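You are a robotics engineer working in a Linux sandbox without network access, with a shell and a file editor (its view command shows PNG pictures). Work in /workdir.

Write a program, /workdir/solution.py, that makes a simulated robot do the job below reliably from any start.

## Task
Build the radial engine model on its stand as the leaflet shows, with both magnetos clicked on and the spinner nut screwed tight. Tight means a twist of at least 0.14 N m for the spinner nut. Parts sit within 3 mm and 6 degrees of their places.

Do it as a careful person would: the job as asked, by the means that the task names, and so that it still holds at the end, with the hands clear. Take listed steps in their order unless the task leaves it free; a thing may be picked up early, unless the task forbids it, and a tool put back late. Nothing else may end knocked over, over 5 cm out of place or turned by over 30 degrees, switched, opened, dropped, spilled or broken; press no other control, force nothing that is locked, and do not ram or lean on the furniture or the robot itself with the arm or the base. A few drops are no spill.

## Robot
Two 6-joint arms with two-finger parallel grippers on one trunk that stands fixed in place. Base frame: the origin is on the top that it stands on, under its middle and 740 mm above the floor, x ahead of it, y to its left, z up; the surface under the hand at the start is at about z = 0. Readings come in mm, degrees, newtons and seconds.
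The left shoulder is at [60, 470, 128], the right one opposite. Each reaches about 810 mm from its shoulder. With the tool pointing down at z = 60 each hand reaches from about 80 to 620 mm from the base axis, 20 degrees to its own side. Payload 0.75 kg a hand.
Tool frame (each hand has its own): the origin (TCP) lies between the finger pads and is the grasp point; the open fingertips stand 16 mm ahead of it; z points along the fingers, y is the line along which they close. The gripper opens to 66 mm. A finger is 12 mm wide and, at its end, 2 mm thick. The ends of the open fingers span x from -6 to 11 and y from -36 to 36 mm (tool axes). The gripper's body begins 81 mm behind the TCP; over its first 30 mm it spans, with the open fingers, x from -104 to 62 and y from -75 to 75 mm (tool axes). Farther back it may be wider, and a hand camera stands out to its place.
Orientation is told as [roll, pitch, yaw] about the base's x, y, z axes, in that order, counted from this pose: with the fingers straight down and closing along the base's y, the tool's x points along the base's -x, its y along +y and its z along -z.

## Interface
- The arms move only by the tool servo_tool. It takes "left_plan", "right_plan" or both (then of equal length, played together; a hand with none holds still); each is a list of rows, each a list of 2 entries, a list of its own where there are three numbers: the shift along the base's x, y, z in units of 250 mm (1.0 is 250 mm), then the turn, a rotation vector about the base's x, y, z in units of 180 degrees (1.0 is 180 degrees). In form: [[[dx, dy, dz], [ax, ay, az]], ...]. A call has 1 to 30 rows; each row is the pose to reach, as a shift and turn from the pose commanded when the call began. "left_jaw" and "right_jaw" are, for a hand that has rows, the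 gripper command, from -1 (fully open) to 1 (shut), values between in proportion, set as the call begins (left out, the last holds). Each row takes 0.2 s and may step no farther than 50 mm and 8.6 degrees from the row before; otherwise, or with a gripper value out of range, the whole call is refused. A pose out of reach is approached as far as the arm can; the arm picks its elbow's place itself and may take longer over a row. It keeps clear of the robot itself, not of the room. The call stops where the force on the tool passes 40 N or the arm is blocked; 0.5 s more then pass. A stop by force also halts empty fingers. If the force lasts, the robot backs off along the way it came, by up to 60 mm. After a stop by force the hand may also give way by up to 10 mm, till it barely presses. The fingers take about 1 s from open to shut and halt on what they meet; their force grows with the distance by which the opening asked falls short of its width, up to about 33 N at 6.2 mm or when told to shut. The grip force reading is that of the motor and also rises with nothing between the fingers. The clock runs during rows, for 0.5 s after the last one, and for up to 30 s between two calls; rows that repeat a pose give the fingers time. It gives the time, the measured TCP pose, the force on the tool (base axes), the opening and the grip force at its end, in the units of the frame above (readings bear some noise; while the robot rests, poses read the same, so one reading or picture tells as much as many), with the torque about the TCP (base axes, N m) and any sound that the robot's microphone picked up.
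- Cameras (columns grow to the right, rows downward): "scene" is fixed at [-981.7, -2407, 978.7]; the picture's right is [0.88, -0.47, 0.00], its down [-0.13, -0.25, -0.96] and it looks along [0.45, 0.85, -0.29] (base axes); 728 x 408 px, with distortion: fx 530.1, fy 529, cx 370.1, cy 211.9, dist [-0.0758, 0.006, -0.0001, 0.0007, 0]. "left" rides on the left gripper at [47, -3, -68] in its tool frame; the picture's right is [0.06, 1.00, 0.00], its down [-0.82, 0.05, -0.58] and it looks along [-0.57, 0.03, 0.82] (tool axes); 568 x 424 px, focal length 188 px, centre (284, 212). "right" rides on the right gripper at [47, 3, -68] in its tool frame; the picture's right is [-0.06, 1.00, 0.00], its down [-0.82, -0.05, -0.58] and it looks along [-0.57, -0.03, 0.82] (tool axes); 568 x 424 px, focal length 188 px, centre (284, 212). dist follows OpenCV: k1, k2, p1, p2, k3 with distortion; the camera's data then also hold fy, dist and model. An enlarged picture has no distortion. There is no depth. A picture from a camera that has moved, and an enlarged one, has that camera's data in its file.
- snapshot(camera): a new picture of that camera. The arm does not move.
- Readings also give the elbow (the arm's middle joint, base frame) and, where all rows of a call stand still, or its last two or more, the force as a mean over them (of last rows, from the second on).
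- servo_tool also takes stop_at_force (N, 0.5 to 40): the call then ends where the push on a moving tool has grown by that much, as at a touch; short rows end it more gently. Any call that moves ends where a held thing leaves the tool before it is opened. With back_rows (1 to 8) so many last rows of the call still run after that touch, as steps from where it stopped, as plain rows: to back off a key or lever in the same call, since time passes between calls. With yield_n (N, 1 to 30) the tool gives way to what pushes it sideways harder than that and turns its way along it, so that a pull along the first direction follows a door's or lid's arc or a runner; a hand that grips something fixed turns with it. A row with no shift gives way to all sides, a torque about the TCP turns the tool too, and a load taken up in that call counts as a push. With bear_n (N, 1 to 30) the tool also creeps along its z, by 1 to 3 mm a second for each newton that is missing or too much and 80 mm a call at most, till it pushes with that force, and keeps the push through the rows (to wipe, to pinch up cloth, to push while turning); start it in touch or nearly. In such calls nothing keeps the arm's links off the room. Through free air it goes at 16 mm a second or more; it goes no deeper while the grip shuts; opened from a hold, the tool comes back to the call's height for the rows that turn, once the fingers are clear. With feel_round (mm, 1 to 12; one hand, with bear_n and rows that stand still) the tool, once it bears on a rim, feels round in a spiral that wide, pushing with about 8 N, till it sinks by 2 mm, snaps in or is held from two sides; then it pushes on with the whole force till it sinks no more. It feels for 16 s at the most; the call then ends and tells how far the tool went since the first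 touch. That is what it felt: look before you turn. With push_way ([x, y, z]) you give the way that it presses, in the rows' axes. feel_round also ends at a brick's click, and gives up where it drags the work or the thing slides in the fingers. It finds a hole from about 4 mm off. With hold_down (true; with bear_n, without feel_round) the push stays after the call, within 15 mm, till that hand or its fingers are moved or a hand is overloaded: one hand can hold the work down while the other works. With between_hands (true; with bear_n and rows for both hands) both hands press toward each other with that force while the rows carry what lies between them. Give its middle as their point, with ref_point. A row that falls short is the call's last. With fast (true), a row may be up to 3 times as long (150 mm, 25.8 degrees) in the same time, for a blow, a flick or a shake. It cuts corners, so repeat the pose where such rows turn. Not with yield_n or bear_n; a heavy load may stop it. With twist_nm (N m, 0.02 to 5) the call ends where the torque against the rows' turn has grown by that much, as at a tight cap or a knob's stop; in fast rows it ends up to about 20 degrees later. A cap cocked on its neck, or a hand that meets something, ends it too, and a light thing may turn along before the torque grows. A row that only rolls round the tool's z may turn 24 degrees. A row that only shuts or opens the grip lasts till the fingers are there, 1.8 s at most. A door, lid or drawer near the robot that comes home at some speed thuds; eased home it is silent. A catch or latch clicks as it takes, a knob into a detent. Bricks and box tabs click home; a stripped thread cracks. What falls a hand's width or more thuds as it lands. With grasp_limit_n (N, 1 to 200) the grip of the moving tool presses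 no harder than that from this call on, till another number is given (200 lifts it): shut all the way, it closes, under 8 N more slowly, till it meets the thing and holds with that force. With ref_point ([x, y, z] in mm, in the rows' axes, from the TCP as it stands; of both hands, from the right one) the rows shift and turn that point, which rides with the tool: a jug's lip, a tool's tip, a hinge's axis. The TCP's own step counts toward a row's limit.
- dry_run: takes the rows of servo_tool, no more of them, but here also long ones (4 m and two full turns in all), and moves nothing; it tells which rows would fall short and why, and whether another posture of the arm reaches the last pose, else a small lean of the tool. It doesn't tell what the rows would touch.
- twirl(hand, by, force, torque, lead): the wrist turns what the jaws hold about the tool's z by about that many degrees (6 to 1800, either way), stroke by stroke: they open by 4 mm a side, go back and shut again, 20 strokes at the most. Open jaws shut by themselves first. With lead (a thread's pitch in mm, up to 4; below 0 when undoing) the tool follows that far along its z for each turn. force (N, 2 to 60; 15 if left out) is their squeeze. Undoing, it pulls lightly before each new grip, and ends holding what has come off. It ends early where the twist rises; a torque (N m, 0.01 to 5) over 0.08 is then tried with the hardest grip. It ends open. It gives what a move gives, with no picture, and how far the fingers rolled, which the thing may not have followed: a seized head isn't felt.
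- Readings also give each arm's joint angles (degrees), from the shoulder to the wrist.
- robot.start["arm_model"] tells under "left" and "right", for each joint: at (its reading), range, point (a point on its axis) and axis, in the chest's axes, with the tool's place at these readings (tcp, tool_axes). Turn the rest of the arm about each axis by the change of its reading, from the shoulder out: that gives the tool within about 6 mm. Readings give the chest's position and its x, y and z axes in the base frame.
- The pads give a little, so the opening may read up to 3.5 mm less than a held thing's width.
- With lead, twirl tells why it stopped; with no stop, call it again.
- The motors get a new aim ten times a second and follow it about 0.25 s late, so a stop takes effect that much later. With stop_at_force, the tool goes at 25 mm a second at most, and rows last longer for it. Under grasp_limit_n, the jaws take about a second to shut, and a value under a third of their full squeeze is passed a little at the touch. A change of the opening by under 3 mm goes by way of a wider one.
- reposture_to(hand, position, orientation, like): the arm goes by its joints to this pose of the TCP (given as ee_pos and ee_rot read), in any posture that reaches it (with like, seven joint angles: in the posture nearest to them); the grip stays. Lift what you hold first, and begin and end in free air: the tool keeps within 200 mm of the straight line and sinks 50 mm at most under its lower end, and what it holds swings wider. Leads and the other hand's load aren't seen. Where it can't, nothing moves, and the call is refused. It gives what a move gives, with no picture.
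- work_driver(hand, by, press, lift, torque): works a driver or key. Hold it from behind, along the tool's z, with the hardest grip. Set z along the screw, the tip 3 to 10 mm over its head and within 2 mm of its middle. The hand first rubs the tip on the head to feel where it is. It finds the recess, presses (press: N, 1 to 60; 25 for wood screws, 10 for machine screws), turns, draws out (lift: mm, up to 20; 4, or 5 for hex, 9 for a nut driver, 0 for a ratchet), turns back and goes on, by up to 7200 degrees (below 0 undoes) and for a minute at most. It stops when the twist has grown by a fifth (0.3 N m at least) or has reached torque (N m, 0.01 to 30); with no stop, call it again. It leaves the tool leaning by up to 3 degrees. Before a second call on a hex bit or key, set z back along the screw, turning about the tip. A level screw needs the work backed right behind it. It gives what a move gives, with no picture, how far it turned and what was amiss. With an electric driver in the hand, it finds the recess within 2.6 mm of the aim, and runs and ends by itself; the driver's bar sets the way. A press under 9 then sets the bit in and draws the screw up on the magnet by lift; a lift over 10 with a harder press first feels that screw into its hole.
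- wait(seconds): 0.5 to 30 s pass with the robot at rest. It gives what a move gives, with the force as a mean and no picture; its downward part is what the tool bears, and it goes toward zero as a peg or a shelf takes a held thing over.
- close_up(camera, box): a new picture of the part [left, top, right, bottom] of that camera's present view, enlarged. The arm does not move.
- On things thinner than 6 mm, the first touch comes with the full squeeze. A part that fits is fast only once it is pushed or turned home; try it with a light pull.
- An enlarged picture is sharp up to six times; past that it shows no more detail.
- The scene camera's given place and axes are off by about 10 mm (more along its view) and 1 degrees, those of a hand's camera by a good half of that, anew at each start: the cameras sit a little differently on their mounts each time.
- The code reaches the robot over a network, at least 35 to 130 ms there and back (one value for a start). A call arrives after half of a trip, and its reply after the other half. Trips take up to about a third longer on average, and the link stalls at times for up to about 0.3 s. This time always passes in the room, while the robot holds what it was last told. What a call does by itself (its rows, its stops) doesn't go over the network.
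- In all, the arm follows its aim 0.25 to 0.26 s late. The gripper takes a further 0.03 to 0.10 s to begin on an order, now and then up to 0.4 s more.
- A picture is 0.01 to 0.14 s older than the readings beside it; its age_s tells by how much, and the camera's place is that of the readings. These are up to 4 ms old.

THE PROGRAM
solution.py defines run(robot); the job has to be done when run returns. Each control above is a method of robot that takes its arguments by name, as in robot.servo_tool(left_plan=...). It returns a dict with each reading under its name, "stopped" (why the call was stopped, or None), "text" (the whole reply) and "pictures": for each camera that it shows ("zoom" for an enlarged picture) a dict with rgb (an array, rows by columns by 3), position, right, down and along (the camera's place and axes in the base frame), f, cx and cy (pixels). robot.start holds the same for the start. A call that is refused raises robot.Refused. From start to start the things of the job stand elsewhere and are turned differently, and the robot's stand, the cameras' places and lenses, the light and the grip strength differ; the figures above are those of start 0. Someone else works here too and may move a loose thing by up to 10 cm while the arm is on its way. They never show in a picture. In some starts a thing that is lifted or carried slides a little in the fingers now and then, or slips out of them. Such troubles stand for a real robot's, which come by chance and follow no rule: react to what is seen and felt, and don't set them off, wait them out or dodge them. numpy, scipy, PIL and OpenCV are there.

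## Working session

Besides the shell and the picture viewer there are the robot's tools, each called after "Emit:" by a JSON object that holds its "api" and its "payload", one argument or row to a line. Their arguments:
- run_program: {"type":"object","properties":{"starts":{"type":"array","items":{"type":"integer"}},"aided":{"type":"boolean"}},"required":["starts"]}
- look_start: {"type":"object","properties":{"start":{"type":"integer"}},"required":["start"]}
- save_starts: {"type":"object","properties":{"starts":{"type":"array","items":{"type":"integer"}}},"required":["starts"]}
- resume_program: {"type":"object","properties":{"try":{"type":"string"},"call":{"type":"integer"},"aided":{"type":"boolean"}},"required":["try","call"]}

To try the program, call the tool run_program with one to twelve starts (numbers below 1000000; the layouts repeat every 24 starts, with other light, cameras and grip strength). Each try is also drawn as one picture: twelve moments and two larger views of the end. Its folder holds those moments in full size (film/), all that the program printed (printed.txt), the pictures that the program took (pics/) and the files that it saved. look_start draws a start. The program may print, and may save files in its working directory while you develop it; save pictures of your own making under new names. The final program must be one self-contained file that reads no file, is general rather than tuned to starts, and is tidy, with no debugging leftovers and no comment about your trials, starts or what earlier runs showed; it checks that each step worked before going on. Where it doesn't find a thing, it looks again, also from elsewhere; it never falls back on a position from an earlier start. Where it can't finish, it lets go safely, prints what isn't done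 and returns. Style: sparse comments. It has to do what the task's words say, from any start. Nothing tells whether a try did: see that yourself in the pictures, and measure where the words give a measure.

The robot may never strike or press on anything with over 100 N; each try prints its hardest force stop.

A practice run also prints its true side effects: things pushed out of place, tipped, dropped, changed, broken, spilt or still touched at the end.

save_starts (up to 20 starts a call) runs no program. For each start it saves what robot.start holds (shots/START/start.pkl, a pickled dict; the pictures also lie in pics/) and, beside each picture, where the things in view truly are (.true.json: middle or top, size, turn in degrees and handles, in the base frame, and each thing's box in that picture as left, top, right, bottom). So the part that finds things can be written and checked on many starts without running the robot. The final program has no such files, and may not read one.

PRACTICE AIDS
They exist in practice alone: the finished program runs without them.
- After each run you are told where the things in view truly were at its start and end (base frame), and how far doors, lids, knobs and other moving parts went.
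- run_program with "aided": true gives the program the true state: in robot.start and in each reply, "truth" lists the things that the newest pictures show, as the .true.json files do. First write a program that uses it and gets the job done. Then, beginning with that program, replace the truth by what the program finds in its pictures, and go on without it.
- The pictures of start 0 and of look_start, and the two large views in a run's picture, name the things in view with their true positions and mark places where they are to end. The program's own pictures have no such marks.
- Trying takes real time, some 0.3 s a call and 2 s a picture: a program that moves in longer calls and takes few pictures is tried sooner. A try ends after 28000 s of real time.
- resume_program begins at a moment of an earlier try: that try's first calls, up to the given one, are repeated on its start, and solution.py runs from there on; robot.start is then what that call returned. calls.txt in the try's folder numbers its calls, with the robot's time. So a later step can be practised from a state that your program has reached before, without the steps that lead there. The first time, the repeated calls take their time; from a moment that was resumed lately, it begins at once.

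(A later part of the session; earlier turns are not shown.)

```bash
cd /workdir/dev; cat ../runs/012*/notes.txt | cut -c1-220 | head -90
```

```text
[c7 v1 t6] spot [352.  20.] 0.76 571
[c31 v12 t68] misfits [139.53 127.44   4.79   4.13  17.9    1.17   0.68   0.85   1.23   0.97   1.    41.03] 3.58
[c31 v12 t68] the views of the stand disagree
[c37 v14 t73] spot [324.  64.] 0.75 569
[c63 v26 t130] misfits [1.66 2.19 0.99 1.34 1.7  0.66 0.98 0.97 1.26 0.85 1.12 1.05 1.27] 3.45
[c63 v26 t130] stand [321.34  51.07   0.     0.     0.   -88.87]
[c114 v36 t162] leaflet [537.36  33.42   0.64   0.09  -0.02   0.32] 0.86
[c114 v36 t162] wall 0.80 [595. 597.]
[c114 v36 t162] exhaust ring [(0.91, array([ 416., -223.]))]
[c114 v36 t162] cylinder [(0.58, array([256., 193.])), (0.57, array([184.,  -4.])), (0.57, array([393., 153.])), (0.56, array([237., 380.])), (0.54, array([500., 376.])), (0.52, array([250., 282.])), (0.51, array([120., 
[c114 v36 t162] front crankcase [(0.68, array([ 261., -129.])), (0.06, array([ 501., -407.]))]
[c114 v36 t162] ignition ring [(0.73, array([ 219., -279.])), (0.1, array([693., 489.]))]
[c114 v36 t162] propeller [(0.65, array([472.,  -5.])), (0.03, array([664., 417.]))]
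[c114 v36 t162] magneto [(0.86, array([ 346., -345.])), (0.77, array([ 553., -237.])), (0.0, array([ 533., -241.]))]
[c114 v36 t162] brass spacer [(0.71, array([ 601., -253.])), (0.07, array([ 482., -372.]))]
[c114 v36 t162] gear housing [(0.75, array([167., 213.])), (0.13, array([ 487., -384.]))]
[c114 v36 t162] spinner nut [(0.42, array([397., 398.])), (0.33, array([ 486., -384.]))]
[c125 v38 t200]   closer [(0.5, array([398., 398.]))]
[c136 v40 t209]   closer [(0.32, array([ 485., -389.]))]
[c136 v40 t209] PLAN exhaust ring 4.69 right 1.23 [ 415.74 -222.96]
[c138 v41 t214]   lying exhaust ring 0.81 0.82 [ 415.61 -222.2    -0.34    0.02   -0.01    4.49] [-0.12  0.76 -0.34  0.02 -0.01  3.42]
[c140 v41 t217]    settle [ 0.13  0.88 -0.67] 0.41 [-0.03 -0.09 -0.11 -0.16  0.46 -0.19]
[c142 v41 t221]   grasp [ 0.17  0.33  0.1  -0.1   0.04  0.08] [-0.04  0.07  0.36  0.03 -0.05 -0.12] 10.80 32.7
[c144 v42 t223]   held 10.80 0.86 0.85 [-1.24  0.11  1.11 -0.21 -0.03 -0.98]
[c146 v43 t227]   held 10.80 0.77 0.84 [-0.02 -0.02  0.04 -0.07 -0.05  0.01]
[c147 v44 t227]   stand (0.719747, 270) 0.76 [ 0.17  0.01 -0.2   0.08  0.07  0.12]
[c149 v45 t231]   held 10.80 0.75 0.79 [ 0.09  0.1  -0.45 -0.03  0.28  0.11]
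[c150 v46 t231]   stand (0.71264243, 182) 0.80 [ 0.07 -0.04  0.17 -0.03  0.02 -0.13]
[c150 v46 t231]    settle [-0.32 -0.4  -1.21] 0.44 [ 0.07  0.2  -0.61 -0.31  0.73  0.05]
[c151 v46 t233]    settle [ 1.   -0.16  4.1 ] 0.32 [-0.02  0.25  0.31  0.41 -0.51 -0.18]
[c152 v46 t235]    settle [ 1.95 -0.38  1.02] 0.47 [ 0.06  0.08 -0.07  0.45  0.25 -0.36]
[c153 v46 t237]    settle [ 0.98 -0.34  0.5 ] 0.13 [ 0.06  0.04 -0.01  0.13 -0.    0.02]
[c154 v46 t239]    settle [-1.82  0.58 -1.05] 0.52 [ 0.   -0.02 -0.05 -0.64 -0.05  0.53]
[c155 v46 t241]    settle [-1.28  1.13  0.59] 0.31 [-0.25  0.03 -0.02  0.29  0.14 -0.18]
[c156 v46 t243]    settle [ 0.01 -0.46 -0.15] 0.30 [ 0.1   0.06 -0.09 -0.27  0.04  0.01]
[c157 v46 t245]   lower 4.50 [ 0.84 -1.35  7.29 -0.27  0.24  0.13] [0.2 1.  2.8] 10.80
[c162 v47 t252]   stand (0.735393, 461) 0.75 [-0.31 -0.18 -0.13  0.1   0.11  0.1 ]
[c162 v47 t252] PLAN cylinder 1.49 left 0.00 [249.74 281.7 ]
[c165 v48 t260]   lying cylinder 0.57 0.72 [250.05 282.25   0.42   0.27  -0.11 145.73] [ 0.05 -0.63  0.42 -0.02 -0.22 -0.12]
[c167 v48 t264]    settle [-0.48 -0.66  0.4 ] 0.48 [-0.27  0.2  -0.12  0.13  0.16  0.04]
[c169 v48 t267]   grasp [ 0.67 -1.37 -0.1   0.01  0.05  0.14] [ 0.32 -0.99  0.01 -0.09 -0.05  0.24] 25.50 32.7
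[c171 v49 t269]   held 25.50 0.51 0.73 [ 0.1   0.12  0.23  0.49 -1.01 -0.43]
[c174 v50 t278]   held 25.50 0.49 0.75 [-0.13  0.05  2.25 -0.95  3.75  0.39]
[c175 v51 t278]   stand (0.6399206, 280) 0.72 [ 0.26  0.32 -0.06 -0.   -0.02 -0.03]
[c177 v52 t279]   held 25.50 0.51 0.76 [ 0.12  0.06 -0.82 -0.13  0.59  0.05]
[c178 v53 t279]   stand (0.55716765, 288) 0.72 [-0.36 -0.    0.1   0.04  0.03 -0.1 ]
[c178 v53 t279]    settle [-0.37 -0.54 -0.71] 0.42 [-0.09 -0.48  0.7   0.02 -0.57  0.13]
[c179 v53 t282]    settle [0.34 0.4  0.55] 0.44 [ 0.16 -0.32  0.61 -0.26 -0.62  0.3 ]
[c180 v53 t284]    settle [-0.78  0.33 -0.81] 0.30 [-0.03 -0.13  0.05 -0.04 -0.19  0.1 ]
[c181 v53 t286]    settle [-0.26  0.71 -0.5 ] 0.20 [ 0.09  0.18 -0.44 -0.15  0.28  0.22]
[c182 v53 t288]    settle [ 0.67 -0.47  1.25] 0.29 [0.02 0.13 0.04 0.01 0.12 0.03]
[c183 v53 t290]    settle [ 0.44 -0.61  0.43] 0.17 [ 0.   -0.02  0.13 -0.    0.04 -0.08]
[c184 v53 t292]    settle [-0.31  0.23  0.42] 0.09 [-0.03  0.04  0.01  0.05 -0.12 -0.02]
[c185 v53 t294]   lower -3 [ 0.96 -0.32  0.18 -0.49 -0.01  0.09] [ 3.1 -4.5  7.5] 25.50
[c190 v54 t300]   stand (0.59061176, 571) 0.74 [ 0.14  0.06  0.21  0.05  0.03 -0.11]
[c190 v54 t300] PLAN cylinder 0.70 right 0.31 [183.81  -3.77]
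[c194 v55 t313]   lying cylinder 0.49 0.75 [183.68  -4.51   0.01  -0.12  -0.18 -89.26] [ 0.74 -0.14  0.01  0.04 -0.19 -0.11]
[c196 v55 t316]    settle [-1.09  0.56 -0.47] 0.21 [-0.12 -0.1   0.06 -0.08  0.01 -0.27]
[c197 v55 t318]    settle [ 0.42 -0.19  1.15] 0.45 [ 0.02  0.22 -0.13  0.09  0.09  0.36]
[c199 v55 t322]   grasp [-1.52  0.19 -1.12 -0.08 -0.03 -0.29] [-0.5   0.27  0.92 -0.01 -0.23 -0.42] 26.00 33.4
[c201 v56 t324]   held 26.00 0.63 0.76 [-0.14  0.08 -0.    0.01  0.2   0.1 ]
[c203 v57 t326]   held 26.00 0.28 0.67 [ 0.03 -0.03  0.95  0.34  3.72 -0.27]
[c204 v58 t326]   stand (0.6273548, 285) 0.72 [ 0.06 -0.27  0.16  0.03 -0.01  0.39]
[c206 v59 t328]   held 26.00 0.31 0.70 [ 0.21 -0.03  0.09  0.04  0.98  0.  ]
[c207 v60 t328]   stand (0.5619182, 341) 0.73 [-0.28 -0.12  0.49  0.02  0.05 -0.02]
[c207 v60 t328]    settle [0.65 0.21 4.  ] 1.22 [ 0.18  0.83 -0.92 -0.28  1.23  0.7 ]
[c208 v60 t330]    settle [-0.71  0.01 -2.8 ] 0.70 [-0.26 -0.44  0.33  0.48 -0.43 -0.83]
[c209 v60 t332]    settle [-0.22  0.14 -1.28] 0.36 [ 0.06 -0.11 -0.08 -0.31  0.16 -0.03]
[c210 v60 t334]    settle [ 0.54  0.05 -0.54] 0.15 [-0.01 -0.12  0.1   0.14 -0.04 -0.17]
[c211 v60 t336]    settle [-0.42  0.35  1.02] 0.44 [-0.09  0.12 -0.03  0.16  0.03  0.23]
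[c212 v60 t338]    settle [0.01 1.37 1.46] 0.42 [ 0.03  0.08  0.05 -0.25  0.23  0.3 ]
[c213 v60 t340]    settle [ 0.06 -0.88 -1.3 ] 0.40 [-0.04 -0.09 -0.04  0.19 -0.12 -0.43]
[c214 v60 t342]    settle [-0.39 -0.13 -0.85] 0.34 [-0.07 -0.04 -0.08  0.16  0.05  0.15]
[c215 v60 t344]   lower -3 [-1.05  0.21  3.13 -0.32  0.47 -0.32] [-1.3 -2.7 10.7] 25.90
[c220 v61 t350]   stand (0.5983959, 684) 0.76 [ 0.35 -0.08  0.37  0.02  0.   -0.17]
[c220 v61 t350] PLAN cylinder 0.90 left 0.00 [256.38 192.78]
[c223 v62 t358]   lying cylinder 0.42 0.72 [ 256.1   192.69    0.96   -0.25    0.02 -166.93] [ 0.3   0.03  0.96 -0.03 -0.17  0.65]
[c225 v62 t362]    settle [-0.07 -0.01 -0.61] 0.30 [ 0.1  -0.15  0.05 -0.21 -0.04  0.02]
[c227 v62 t365]   grasp [ 0.64 -1.   -0.38  0.05  0.06  0.06] [ 1.01  0.2  -0.   -0.25  0.26  0.06] 25.90 33.0
[c229 v63 t367]   held 25.90 0.56 0.77 [-0.03 -0.03 -0.23  0.43  0.9  -0.02]
[c231 v64 t371]   held 25.90 0.61 0.78 [ 0.08  0.04  0.29  0.39 -0.25  0.17]
[c232 v65 t371]   stand (0.6668106, 365) 0.77 [-0.11  0.7   0.4   0.03 -0.01 -0.24]
[c234 v66 t373]   held 25.90 0.60 0.79 [-0.12  0.01  0.36  0.7  -0.27  0.02]
[c235 v67 t373]   stand (0.64135265, 366) 0.77 [-0.11 -0.18  0.66 -0.04  0.01  0.1 ]
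[c235 v67 t373]    settle [-0.46  0.67 -0.74] 0.91 [-0.39 -0.24  0.27  0.74 -0.58 -0.98]
[c236 v67 t375]    settle [-0.17  0.33  0.46] 0.17 [ 0.04  0.03  0.07 -0.06 -0.21  0.18]
[c237 v67 t377]    settle [-0.24  0.32 -0.54] 0.19 [-0.08 -0.04 -0.03  0.17 -0.05 -0.15]
[c238 v67 t379]    settle [ 0.09 -0.25 -0.17] 0.21 [-0.06 -0.07  0.08  0.06 -0.03 -0.28]
[c239 v67 t381]   lower -3 [ 0.09 -0.2   0.78  0.03  0.02 -0.26] [-0.2  1.3 11.9] 25.90
[c244 v68 t387]   stand (0.55534124, 789) 0.75 [ 0.03  0.16  0.54  0.01 -0.   -0.02]
```

```bash
cd /workdir/dev; wc -l src/*; cat build.sh; cat hook.py; cat res.py; cat off.py
```

```text
   82 src/10_geom.py
  110 src/20_shape.py
  144 src/25_parts.py
   72 src/27_kinds.py
  166 src/30_view.py
  119 src/35_find.py
  242 src/40_arm.py
  163 src/60_bench.py
  112 src/65_calib.py
   84 src/70_survey.py
  162 src/80_work.py
 1456 total
#!/bin/bash
# build.sh [exp.py] : dev build with logging ; build.sh final : clean build
cd /workdir/dev
if [ "$1" = final ]; then cat src/*.py | grep -v '#dbg$' > ../solution.py
else cat src/*.py $@ hook.py > ../solution.py; cp ../solution.py sol.py; fi
python3 -m py_compile ../solution.py


# ---- dev only
import pickle as _pk, time as _tm, traceback as _tb
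LOG=[];VIEWS=[];NOTES=[];EXTRA={}
np.set_printoptions(precision=2,suppress=True,linewidth=200,legacy='1.25')
_t0=_tm.time()
def note(*a):
    t=next((r['time'] for n,k,r in LOG[::-1] if 'time' in r),0)
    s='[c%d v%d t%.0f] '%(len(LOG)-1,len(VIEWS)-1,t)+' '.join('%.2f'%x if isinstance(x,(float,np.floating)) else str(x) for x in a)
    NOTES.append(s)
    if LOG: open('notes.txt','a').write(s+'\n')
    else: print(s)
class _Rec:
    def __init__(s,robot):
        s._r=robot;s.start=robot.start;s.Refused=robot.Refused
        if RESUME:
            s.start={**RESUME[0],**robot.start,'pictures':{k:dict(v,rgb=np.zeros((424,568,3))) for k,v in RESUME[0]['pictures'].items()}}
        LOG.append(('start',{},s._strip(s.start)))
    def _strip(s,r):
        o=dict(r);o['pictures']={k:{a:b for a,b in v.items() if a!='rgb'} for k,v in r.get('pictures',{}).items()};return o
    def __getattr__(s,n):
        def f(**k):
            try: r=getattr(s._r,n)(**k)
            except s.Refused as e:
                LOG.append((n,k,{'text':'refused '+str(e)}));note('REFUSED',n,e);raise
            LOG.append((n,k,s._strip(r)))
            odd=[l for l in r['text'].split('\n') if not l.startswith(('left_','right_','time','chest','left joints','right joints','hardest press','stops so far'))]
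            if n not in('snapshot','close_up') and (odd or r['stopped']): note('  >',n,r['stopped'],' | '.join(odd))
            return r
        return f
_vi=View.__init__
def _vinit(s,picture,arm,joints):
    _vi(s,picture,arm,joints)
    if LOG:
        s.id=len(VIEWS);VIEWS.append(dict(arm=arm.name,joints=joints,gap=arm.gap,errors=arm.errors.copy(),mount=arm.given_mount,call=len(LOG)-1,png=cv2.imencode('.png',picture['rgb'],[cv2.IMWRITE_PNG_COMPRESSION,1])[1],pic={k:v for k,v in picture.items() if k!='rgb'}))
View.__init__=_vinit
def show(v,shape,pose,others=()):
    if not LOG: return
    im=np.ascontiguousarray(v.rgb[...,::-1]);P,u,n=v.outline(shape,pose,others)
    if len(P):
        c,st=v.edges_near(u,n,3);w=(st*np.exp(-.5*(c-(u*n).sum(1,keepdims=True))**2)).sum(1)
        for p,ww in zip(u,w): cv2.circle(im,tuple(int(x) for x in p*16),12,(0,255,0) if ww>.3 else (0,0,255),-1,cv2.LINE_AA,4)
    VIEWS[v.id].setdefault('shown',[]).append((pose,cv2.imencode('.jpg',cv2.rotate(im,cv2.ROTATE_180))[1]))
def _state(b):
    return dict(errors=[a.errors for a in b.arms],arm=[(a.command,a.trail,a.given_mount) for a in b.arms],stand=b.stand,leaflet=b.leaflet,wall=b.wall,
        things=[(KINDS.index(t.kind),t.pose,None if t.seat is None else [s is t.seat for s in t.kind.seats].index(True)) for t in b.things])
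def checkpoint(b):
    EXTRA.setdefault('check',{})[len(LOG)-1]=_state(b)
def load_state(b,s):
    for a,e,m in zip(b.arms,s['errors'],s['arm']): a.errors=e;a.command,a.trail,a.given_mount=m
    b.stand,b.leaflet,b.wall=s['stand'],s['leaflet'],s['wall'];b.things=[]
    for k,p,i in s['things']:
        t=Thing(KINDS[k],p);t.seat=None if i is None else t.kind.seats[i];b.things.append(t)
def restore(b):
    if RESUME: load_state(b,RESUME[1])
    return bool(RESUME)
RESUME=None
_run=run
def run(robot):
    try: _run(_Rec(robot))
    except Exception: note(_tb.format_exc());print(_tb.format_exc()[-600:])
    finally:
        note('real s',_tm.time()-_t0,'cpu',_tm.process_time());_pk.dump((LOG,VIEWS,EXTRA),open('log.pkl','wb'))
# res.py run call : append resume state to solution.py
import sys,glob,pickle
d=sorted(glob.glob('/workdir/runs/'+sys.argv[1]+'*'))[0];log,v,ex=pickle.load(open(d+'/log.pkl','rb'));c=int(sys.argv[2])
now=[l[2] for l in log[:c+1] if 'left_ee_pos' in l[2]][-1]
open('/workdir/solution.py','a').write('RESUME=_pk.loads(%r)\n'%pickle.dumps(({**log[0][2],**now,'pictures':log[0][2]['pictures']},ex['check'][c])))
import pickle,glob,sys,types
import sol
from sol import *
from mont import mont
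class Run:
    def __init__(s,d):
        if not d.startswith('/'): d=sorted(glob.glob('/workdir/runs/'+d+'*'))[0]
        s.dir=d;s.log,s.views,s.extra=pickle.load(open(d+'/log.pkl','rb'))
        st=dict(s.log[0][2])
        if 'arm_model' not in st: st=s.extra['start']
        for k in('left','right'): st['pictures'][k]['rgb']=np.zeros((424,568,3))
        s.link=Link(types.SimpleNamespace(start=st));s.arms={k:Arm(s.link,k) for k in('left','right')}
    def view(s,i,errors=None):
        v=s.views[i];a=s.arms[v['arm']];a.errors=v['errors'] if errors is None else errors[v['arm']];a.errors=np.r_[a.errors,np.zeros(24-len(a.errors))];a.given_mount=v['mount']
        s.link.now={v['arm']+'_finger_gap':v['gap']}
        w=View(dict(v['pic'],rgb=cv2.imdecode(v['png'],1)),a,v['joints']);w.id=i;w.gap=v['gap'];return w
def draw(v,items=(),k=1,crop=None):
    im=cv2.resize(v.rgb[...,::-1].astype(np.uint8),None,fx=k,fy=k,interpolation=cv2.INTER_CUBIC)
    for it in items:
        P,u,n=v.outline(it[0],it[1],[x for x in items if x is not it])
        if not len(P):continue
        c,st=v.edges_near(u,n,3);w=(st*np.exp(-.5*(c-(u*n).sum(1,keepdims=True))**2)).sum(1)
        for p,ww in zip((u+.5)*k-.5,w): cv2.circle(im,tuple(int(x) for x in p*16),int(9*k+3),(0,255,0) if ww>.3 else (0,0,255),-1,cv2.LINE_AA,4)
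    return cv2.rotate(im,cv2.ROTATE_180)
import json,re
def truth(r):
    s=int(re.search(r'start(\d+)',r.dir)[1])%24;T={}
    for f in glob.glob(f'/workdir/shots/{s}/pics/*.true.json'):
        for t in json.load(open(f))['things']: T[(t['name'],tuple(t['centre']))]=t
    return [(t['name'],flat(*t['centre'][:2],t['yaw'])) for t in T.values()]
```

```bash
cd /workdir/dev; cat src/10_geom* src/20_shape* src/25_parts* src/27_kinds*
```

```text
"""Builds the radial engine model on its stand, in the leaflet's order.

Lengths are in mm and angles in degrees; a pose is a 4 x 4 matrix in the base frame.
"""
import collections
import itertools

import cv2
import numpy as np
from numpy.linalg import inv, norm
from scipy.optimize import least_squares
from scipy.sparse.csgraph import dijkstra
from scipy.spatial import ConvexHull
from scipy.spatial.transform import Rotation

EYE = np.eye(4)
UP = np.array([0.0, 0.0, 1.0])


class Trouble(Exception):
    """A step did not work out."""


# ---------------------------------------------------------------- geometry

def shift(x=0.0, y=0.0, z=0.0):
    pose = np.eye(4)
    pose[:3, 3] = x, y, z
    return pose


def turn(x=0.0, y=0.0, z=0.0):
    pose = np.eye(4)
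    pose[:3, :3] = cv2.Rodrigues(np.radians([x, y, z]))[0]
    return pose


def twist(v):
    return shift(*v[:3]) @ turn(*v[3:])


def untwist(pose):
    return np.r_[pose[:3, 3], Rotation.from_matrix(pose[:3, :3]).as_rotvec(degrees=True)]


def flat(x, y, yaw=0.0, z=0.0):
    return shift(x, y, z) @ turn(z=yaw)


def moved(pose, points):
    return np.asarray(points, float) @ pose[:3, :3].T + pose[:3, 3]


def yaw_of(pose):
    return np.degrees(np.arctan2(pose[1, 0], pose[0, 0]))


def tilt_of(pose):
    return np.degrees(np.arccos(np.clip(pose[2, 2], -1, 1)))


def wrap(angle, period=360.0):
    return (angle + period / 2) % period - period / 2


def unit(v):
    return v / np.maximum(norm(v, axis=-1, keepdims=True), 1e-9)


def radial(degrees):
    a = np.radians(degrees)
    return np.stack([np.cos(a), np.sin(a), 0 * a], -1)


def around(n):
    return (np.arange(n) + 0.5) * 360 / n


def pointing(yaw, lean=0.0):
    """Tool orientation: fingers down, camera looking along yaw, tips leaning that way."""
    return turn(z=yaw) @ turn(y=180 - lean)


# ---------------------------------------------------------------- shapes

class Shape:
    """The visible edges of a rigid thing, and convex solids that fill it."""

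    def __init__(self):
        self.points, self.tangents = np.zeros((0, 3)), np.zeros((0, 3))
        self.flanks, self.tubes, self.solids = [], [], []
        self.corners = np.zeros((0, 3))

    def curve(self, points, tangents, at=EYE):
        self.points = np.vstack([self.points, moved(at, points)])
        self.tangents = np.vstack([self.tangents, tangents @ at[:3, :3].T])

    def circle(self, r, z, n, at=EYE):
        self.curve(r * radial(around(n)) + z * UP, radial(around(n) + 90), at)

    def line(self, a, b, n, at=EYE):
        self.curve(np.linspace(a, b, n + 2)[1:-1], np.tile(unit(np.subtract(b, a)), (n, 1)), at)

    def solid(self, corners, at=EYE):
        corners = moved(at, corners)
        middle = (corners.min(0) + corners.max(0)) / 2
        planes = np.unique(ConvexHull(corners).equations.round(5), axis=0)
        self.solids.append((planes, middle, norm(corners - middle, axis=1).max()))
        self.enclose(corners)

    def enclose(self, corners):
        self.corners = np.vstack([self.corners, corners])
        self.middle = (self.corners.min(0) + self.corners.max(0)) / 2
        self.size = norm(self.corners - self.middle, axis=1).max()

    def box(self, xs, ys, zs, edges=(0, 0, 0), at=EYE):
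        """A block; edges gives the number of samples along its edges in x, y and z."""
        corners = list(itertools.product(xs, ys, zs))
        for a, b in itertools.combinations(corners, 2):
            differ = np.flatnonzero(np.not_equal(a, b))
            if len(differ) == 1 and edges[differ[0]]:
                self.line(a, b, edges[differ[0]], at)
        self.solid(corners, at)

    def lathe(self, profile, rims=(), flanks=(), at=EYE):
        """A turned body; rims and flanks give the number of edge samples along its profile."""
        for (r, z), n in zip(profile, rims):
            if n:
                self.circle(r, z, n, at)
        for a, b, n in zip(profile, profile[1:], flanks):
            if n:
                self.flanks.append((a, b, (np.arange(n)[:, None] + 0.5) / n, at, inv(at)))
        self.solid(np.vstack([r * radial(around(24)) + z * UP for r, z in profile]), at)

    def torus(self, radius, r, n):
        self.tubes.append((radius * radial(around(n)) + r * UP, radial(around(n) + 90), r))
        section = np.array([(radius + r * c, 0, r + r * s) for c, s, _ in radial(around(8))])
        for angle in around(18):
            self.solid(np.vstack([section, moved(turn(z=20), section)]), turn(z=angle))

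    def add(self, shape, at=EYE):
        self.curve(shape.points, shape.tangents, at)
        self.flanks += [(a, b, steps, at @ place, inv(at @ place)) for a, b, steps, place, _ in shape.flanks]
        self.tubes += [(moved(at, core), along @ at[:3, :3].T, r) for core, along, r in shape.tubes]
        self.solids += [(planes @ inv(at), moved(at, middle), size) for planes, middle, size in shape.solids]
        self.enclose(moved(at, shape.corners))

    def outline(self, eye):
        """Edge points and their tangents as seen from eye, hidden ones included."""
        points, tangents = [self.points], [self.tangents]
        for (r0, z0), (r1, z1), steps, at, back in self.flanks:
            x, y, z = moved(back, eye)
            cosine = (r0 + (r1 - r0) * (z - z0) / (z1 - z0)) / (np.hypot(x, y) + 1e-9)
            for sign in (-1, 1):
                angle = np.arctan2(y, x) + sign * np.arccos(np.clip(cosine, -1, 1))
                out = radial(np.degrees(angle)) * (abs(cosine) < 1)
                a, b = moved(at, [r0 * out + z0 * UP, r1 * out + z1 * UP])
                points.append(a + steps * (b - a))
                tangents.append(np.tile(unit(b - a), (len(steps), 1)))
        for core, along, r in self.tubes:
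            sight = eye - core
            sight -= along * (sight * along).sum(1, keepdims=True)
            sine = np.minimum(r / norm(sight, axis=1, keepdims=True), 1)
            side = np.sqrt(1 - sine ** 2) * np.cross(unit(sight), along)
            for sign in (-1, 1):
                points.append(core + r * (sine * unit(sight) + sign * side))
                tangents.append(along)
        return np.vstack(points), np.vstack(tangents)

    def hides(self, points, eye, margin=-0.15):
        hidden = np.zeros(len(points), bool)
        rays = unit(points - eye)
        for planes, middle, size in self.solids:
            to = middle - eye
            near = ~hidden & (to @ to - (rays @ to) ** 2 < (size + 2) ** 2)
            if near.any():
                a = points[near] @ planes[:, :3].T + planes[:, 3] - margin
                b = planes[:, :3] @ eye + planes[:, 3] - margin
                cut = a / (a - b + 1e-12)
                crossed = np.where(a > 0, cut, 0).max(1) < np.where(b > 0, cut, 1).min(1)
                hidden[near] = crossed & ~((a > 0) & (b > 0)).any(1)
        return hidden

    def distance(self, centres, radii, most):
        """Roughly how near the balls come, capped at most; negative inside."""
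        near = norm(centres - self.middle, axis=1) - radii < self.size + most
        centres, radii = centres[near], radii[near]
        for planes, middle, size in self.solids if len(radii) else ():
            near = ((centres - middle) ** 2).sum(1) < (size + radii + max(most, 0)) ** 2
            if near.any():
                most = min(most, ((centres[near] @ planes[:, :3].T + planes[:, 3]).max(1) - radii[near]).min())
        return most

def finger_shape(gap):
    shape = Shape()
    corners = np.array([(9.3, 0.2, 16), (-0.8, -0.1, 15), (-27, 7, -56), (19.5, 27.5, -41), (22, 5.5, -44),
                        (23, 29, -52), (22, 29, -80), (22, 7, -80), (-25, 29, -58), (-25, 7, -80)])
    for sign in (-1, 1):
        shape.solid((corners + [0, gap / 2, 0]) * [1, sign, 1])
    return shape


def stand_shape():
    shape = Shape()
    shape.lathe([(90, 0), (90, 18.2), (87.2, 21.6)], (70, 70, 70), (2,))
    shape.lathe([(71.3, 21.6), (71.3, 25.5), (69.2, 27.5)], (60, 0, 60))
    shape.lathe([(42, 35.9), (42, 40.4)], (45, 45), (1,))
    shape.lathe([(17.5, 40.4), (17.5, 51)], (0, 30))
    shape.lathe([(3.85, 51), (3.85, 136.5), (3, 137.7)], (0, 0, 10), (20,))
    for sign in (-1, 1):
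        shape.lathe([(2, 51), (2, 55)], (6,), (2,), shift(11.5 * sign))
    top = [(22.8, 0, 50.9), (41.35, 6.66, 50.9), (41.35, -6.66, 50.9)]
    foot = np.array([(19, 0, 40.4), (40.6, 7.9, 40.4), (40.6, -7.9, 40.4)])
    for k in range(9):
        shape.lathe([(2.33, 40.4), (2.33, 47)], (), (2,), turn(z=90 + 40 * k) @ shift(31))
        wedge = turn(z=110 + 40 * k)
        for i in range(3):
            shape.line(top[i], top[i - 1], 4, wedge)
            shape.line(foot[i], foot[i] + 7 * UP, 2, wedge)
        shape.solid(np.vstack([top, foot, foot + 7 * UP]), wedge)
    return shape


def stand_marks():
    """What tells the stand's front: the two key pins and the plaque."""
    shape = Shape()
    for sign in (-1, 1):
        shape.lathe([(2, 51), (2, 55)], (10,), (3,), shift(11.5 * sign))
        end = 90.8 * radial(-90 + 22 * sign)
        shape.line(end + 3.5 * UP, end + 15.5 * UP, 6)
    angles = np.linspace(-110, -70, 8)
    for z in (3.5, 15.5):
        shape.curve(90.8 * radial(angles) + z * UP, radial(angles + 90))
    return shape


def leaflet_shape():
    shape = Shape()
    board = shift(z=2) @ turn(y=29.8)
    corners = [(0, -211.4, 0), (0, 211.4, 0), (0, 211.4, 301.6), (0, -211.4, 301.6)]
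    for i in range(4):
        shape.line(corners[i], corners[i - 1], 25, board)
    shape.solid(np.vstack([moved(board, corners), list(itertools.product((0, 195), (-211.4, 211.4), (0,)))]))
    return shape


def exhaust_shape():
    shape = Shape()
    shape.torus(77.9, 5.8, 70)
    return shape


def cylinder_shape():
    shape = Shape()
    shape.box((-37, -15.3), (-5.87, 5.87), (6.8, 16.5), (10, 8, 3))
    shape.circle(2.68, 16.5, 16, shift(-28.2))
    shape.lathe([(12.3, -14.24), (12.3, 9.3)], (30,), (8,), shift(z=11.7) @ turn(y=90))
    shape.box((9.3, 27.84), (-13.24, 13.24), (0, 24.1), (5, 6, 5))
    for ys in ((3.2, 11.87), (-11.87, -3.2)):
        shape.box((27.84, 36), ys, (6.9, 24.5), (2, 2, 3))
    shape.box((4, 32), (-7, 7), (24, 26))
    return shape


def crankcase_marks():
    shape = Shape()
    for sign in (-1, 1):
        shape.lathe([(2.47, 15.9), (2.47, 21), (1, 22.3)], (12,), (5,), shift(28.95 * sign))
    for angle in around(6):
        shape.circle(1.35, 16.8, 7, shift(*36.45 * radial(angle)))
    return shape


def crankcase_shape():
    shape = crankcase_marks()
    shape.lathe([(41.9, 0), (41.9, 12.3), (38.9, 15.9)], (50, 50, 50), (2,))
    shape.lathe([(16.95, 15.9), (16.95, 29.8)], (24, 36), (3,))
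    shape.circle(4.24, 29.8, 14)
    return shape


def ignition_marks():
    shape = Shape()
    for ys in ((44.56, 57.24), (-57.24, -44.56)):
        shape.box((-6.44, 6.44), ys, (0, 19.1), (4, 4, 4))
    return shape


def ignition_shape():
    shape = ignition_marks()
    shape.torus(46.7, 3.44, 50)
    return shape


def magneto_shape():
    shape = Shape()
    shape.lathe([(8, 0), (8, 16.5), (5.5, 20.8)], (30, 0, 20), (8, 2))
    return shape


def gear_shape():
    shape = Shape()
    shape.lathe([(18.5, 0), (18.5, 7), (17.03, 15), (11.42, 21.7)], (36, 0, 0, 30), (3, 3, 3))
    shape.circle(4.24, 21.7, 16)
    return shape


def spacer_shape():
    shape = Shape()
    shape.lathe([(8.95, 0), (8.95, 11.9)], (30, 30), (5,))
    for z in (0, 11.9):
        shape.circle(4.26, z, 18)
    return shape


def propeller_shape():
    shape = Shape()
    shape.lathe([(13.9, 0), (13.9, 13.9)], (30, 36), (3,))
    shape.circle(4.1, 13.9, 16)
    edge = np.array([(15, 7.45, 1.0), (35, 9.76, 3.9), (60, 11.6, 3.3), (83, 9.5, 1.85), (95, 2.95, 0.64)])
    for blade in (shift(z=7), flat(0, 0, 180, 7)):
        for side in (edge, edge * [1, -1, -1]):
            for a, b in zip(side, side[1:]):
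                shape.line(a, b, 5, blade)
        shape.solid(np.vstack([edge, edge * [1, -1, -1]]), blade)
    return shape


def spinner_shape():
    shape = Shape()
    shape.lathe([(13.5, 0), (13.55, 10), (12.64, 16), (9.68, 22), (5.2, 27), (2, 28.15)], (36,), (4, 3, 3, 3, 2))
    return shape


STAND, STAND_MARKS, LEAFLET = stand_shape(), stand_marks(), leaflet_shape()


# Colours, as ranges of log(red / blue), of the tint from green to purple, and of the log brightness over the ground.
BLACK = (-0.12, 0.25), (-0.04, 0.05), (-9, -0.4)
GREY = (-0.12, 0.2), (-0.02, 0.04), (-0.45, 9)
BLUE = (-0.45, -0.16), (-0.07, 0.02), (-0.4, 9)
BRASS = (0.6, 1.6), (-0.5, -0.2), (-9, 9)
COPPER = (0.58, 1.4), (-0.17, 0.02), (-9, 9)
BROWN = (0.35, 0.8), (0.03, 0.13), (-9, 0)
RED = (0.8, 2.0), (0.28, 0.8), (-9, 9)

PAD = np.array([4.0, 0.0, 11.0])  # where the fingers press, in tool axes
Grip = collections.namedtuple("Grip", "tool width cost")


class Kind:
    """A kind of part.

    seats are its places on the stand. It is lowered onto one from the height over, and first meets the
    stand at the height entry. spots are points on it with their colours, period is the turn after which
    it looks the same (0 if it is round), and marks are the edges that tell how a nearly round part is turned.
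    """

    def __init__(self, name, shape, seats, over, entry, grips, spots, period=0, marks=None, key=(0, 0, 0)):
        self.name, self.shape, self.seats, self.over, self.entry = name, shape, seats, over, entry
        self.grips, self.spots, self.period, self.marks, self.key = grips, spots, period, marks, key
        self.turns = [turn(z=yaw) for yaw in range(0, 360, period or 15)]
        cells = np.unique(shape.corners // 6, axis=0, return_index=True)[1]
        points = np.vstack([shape.corners[cells], shape.points[::5], [solid[1] for solid in shape.solids]])
        self.balls = np.c_[points, np.ones(len(points))]


def grips(x, y, tips, width, yaws, leans=(-30, -20, -10, 0, 10, 20, 28, 36), cost=0.0, at=EYE):
    """Ways to hold a part at x, y with the fingertips at that height on it."""
    heights = [tips + 5 * abs(sine) + (15.6 - PAD[2]) * cosine for cosine, sine, _ in radial(leans)]
    return [Grip(at @ shift(x, y, z) @ pointing(yaw, lean) @ shift(*-PAD), width, cost + (lean / 18) ** 2)
            for yaw in yaws for lean, z in zip(leans, heights)]


def dots(colour, r, z, n):
    return [(colour, point) for point in r * radial(around(n)) + z * UP]


EXHAUST = Kind("exhaust ring", exhaust_shape(), [shift(z=21.8)], 134, 8,
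               grips(77.9, 0, 2.2, 12, (90, -90)), dots(BROWN, 78, 6, 8))
CYLINDER = Kind("cylinder", cylinder_shape(), [turn(z=90 + 40 * k) @ shift(59.2, 0, 33.7) for k in range(9)], 45, 11,
                grips(17, 0, 9, 26.5, (180,)) + grips(17, 0, 9, 26.5, (0,), cost=2.0),
                [(BLACK, (-9, 0, 14)), (BLACK, (-1, 0, 14)), (GREY, (-22, 0, 14)), (GREY, (-33, 0, 14)),
                 (GREY, (18, 7, 18)), (GREY, (18, -7, 18))], 360, key=(-28.2, 0, 7))
CRANKCASE = Kind("front crankcase", crankcase_shape(), [shift(z=51)], 104, 87,
                 grips(0, 0, 18.5, 34, range(-45, 46, 15)), dots(BLUE, 32, 14, 6) + dots(BLUE, 10, 28, 2),
                 180, crankcase_marks())
IGNITION = Kind("ignition ring", ignition_shape(), [shift(z=57.8)], 98, 10,
                grips(0, 52, 9, 13, (90, -90)) + grips(0, 51, 11.5, 13, (0, 180), cost=0.5),
                dots(COPPER, 46.7, 3.5, 8), 180, ignition_marks())
MAGNETO = Kind("magneto", magneto_shape(), [shift(x, 0, 67) for x in (29, -29)], 40, 12,
               grips(0, 0, 7, 16, (0,)), dots(RED, 4, 11, 4))
GEAR = Kind("gear housing", gear_shape(), [shift(z=81)], 74, 57,
            grips(0, 0, 2.5, 37, (0,)), dots(GREY, 8, 21.7, 3) + dots(GREY, 13, 11, 4))
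SPACER = Kind("brass spacer", spacer_shape(), [shift(z=103)], 52, 35,
              grips(0, 0, 3, 18, (0,)), dots(BRASS, 5.5, 8, 4))
PROPELLER = Kind("propeller", propeller_shape(), [shift(z=115)], 40, 23, grips(0, 0, 4, 28, (-25, -12, 0, 12, 25)),
                 [(COPPER, (x, 0, 7)) for x in (-30, 30, -52, 52, -74, 74)], 180)
SPINNER = Kind("spinner nut", spinner_shape(), [shift(z=129)], 27, 9,
               grips(-PAD[0], 0, 2, 27, (0,), (0,)), dots(GREY, 6, 16, 4))
KINDS = EXHAUST, CYLINDER, CRANKCASE, IGNITION, MAGNETO, GEAR, SPACER, PROPELLER, SPINNER


class Thing:
    """A part with its pose, and its seat on the stand once it is mounted."""

    def __init__(self, kind, pose):
        self.kind, self.pose, self.seat = kind, pose, None
```

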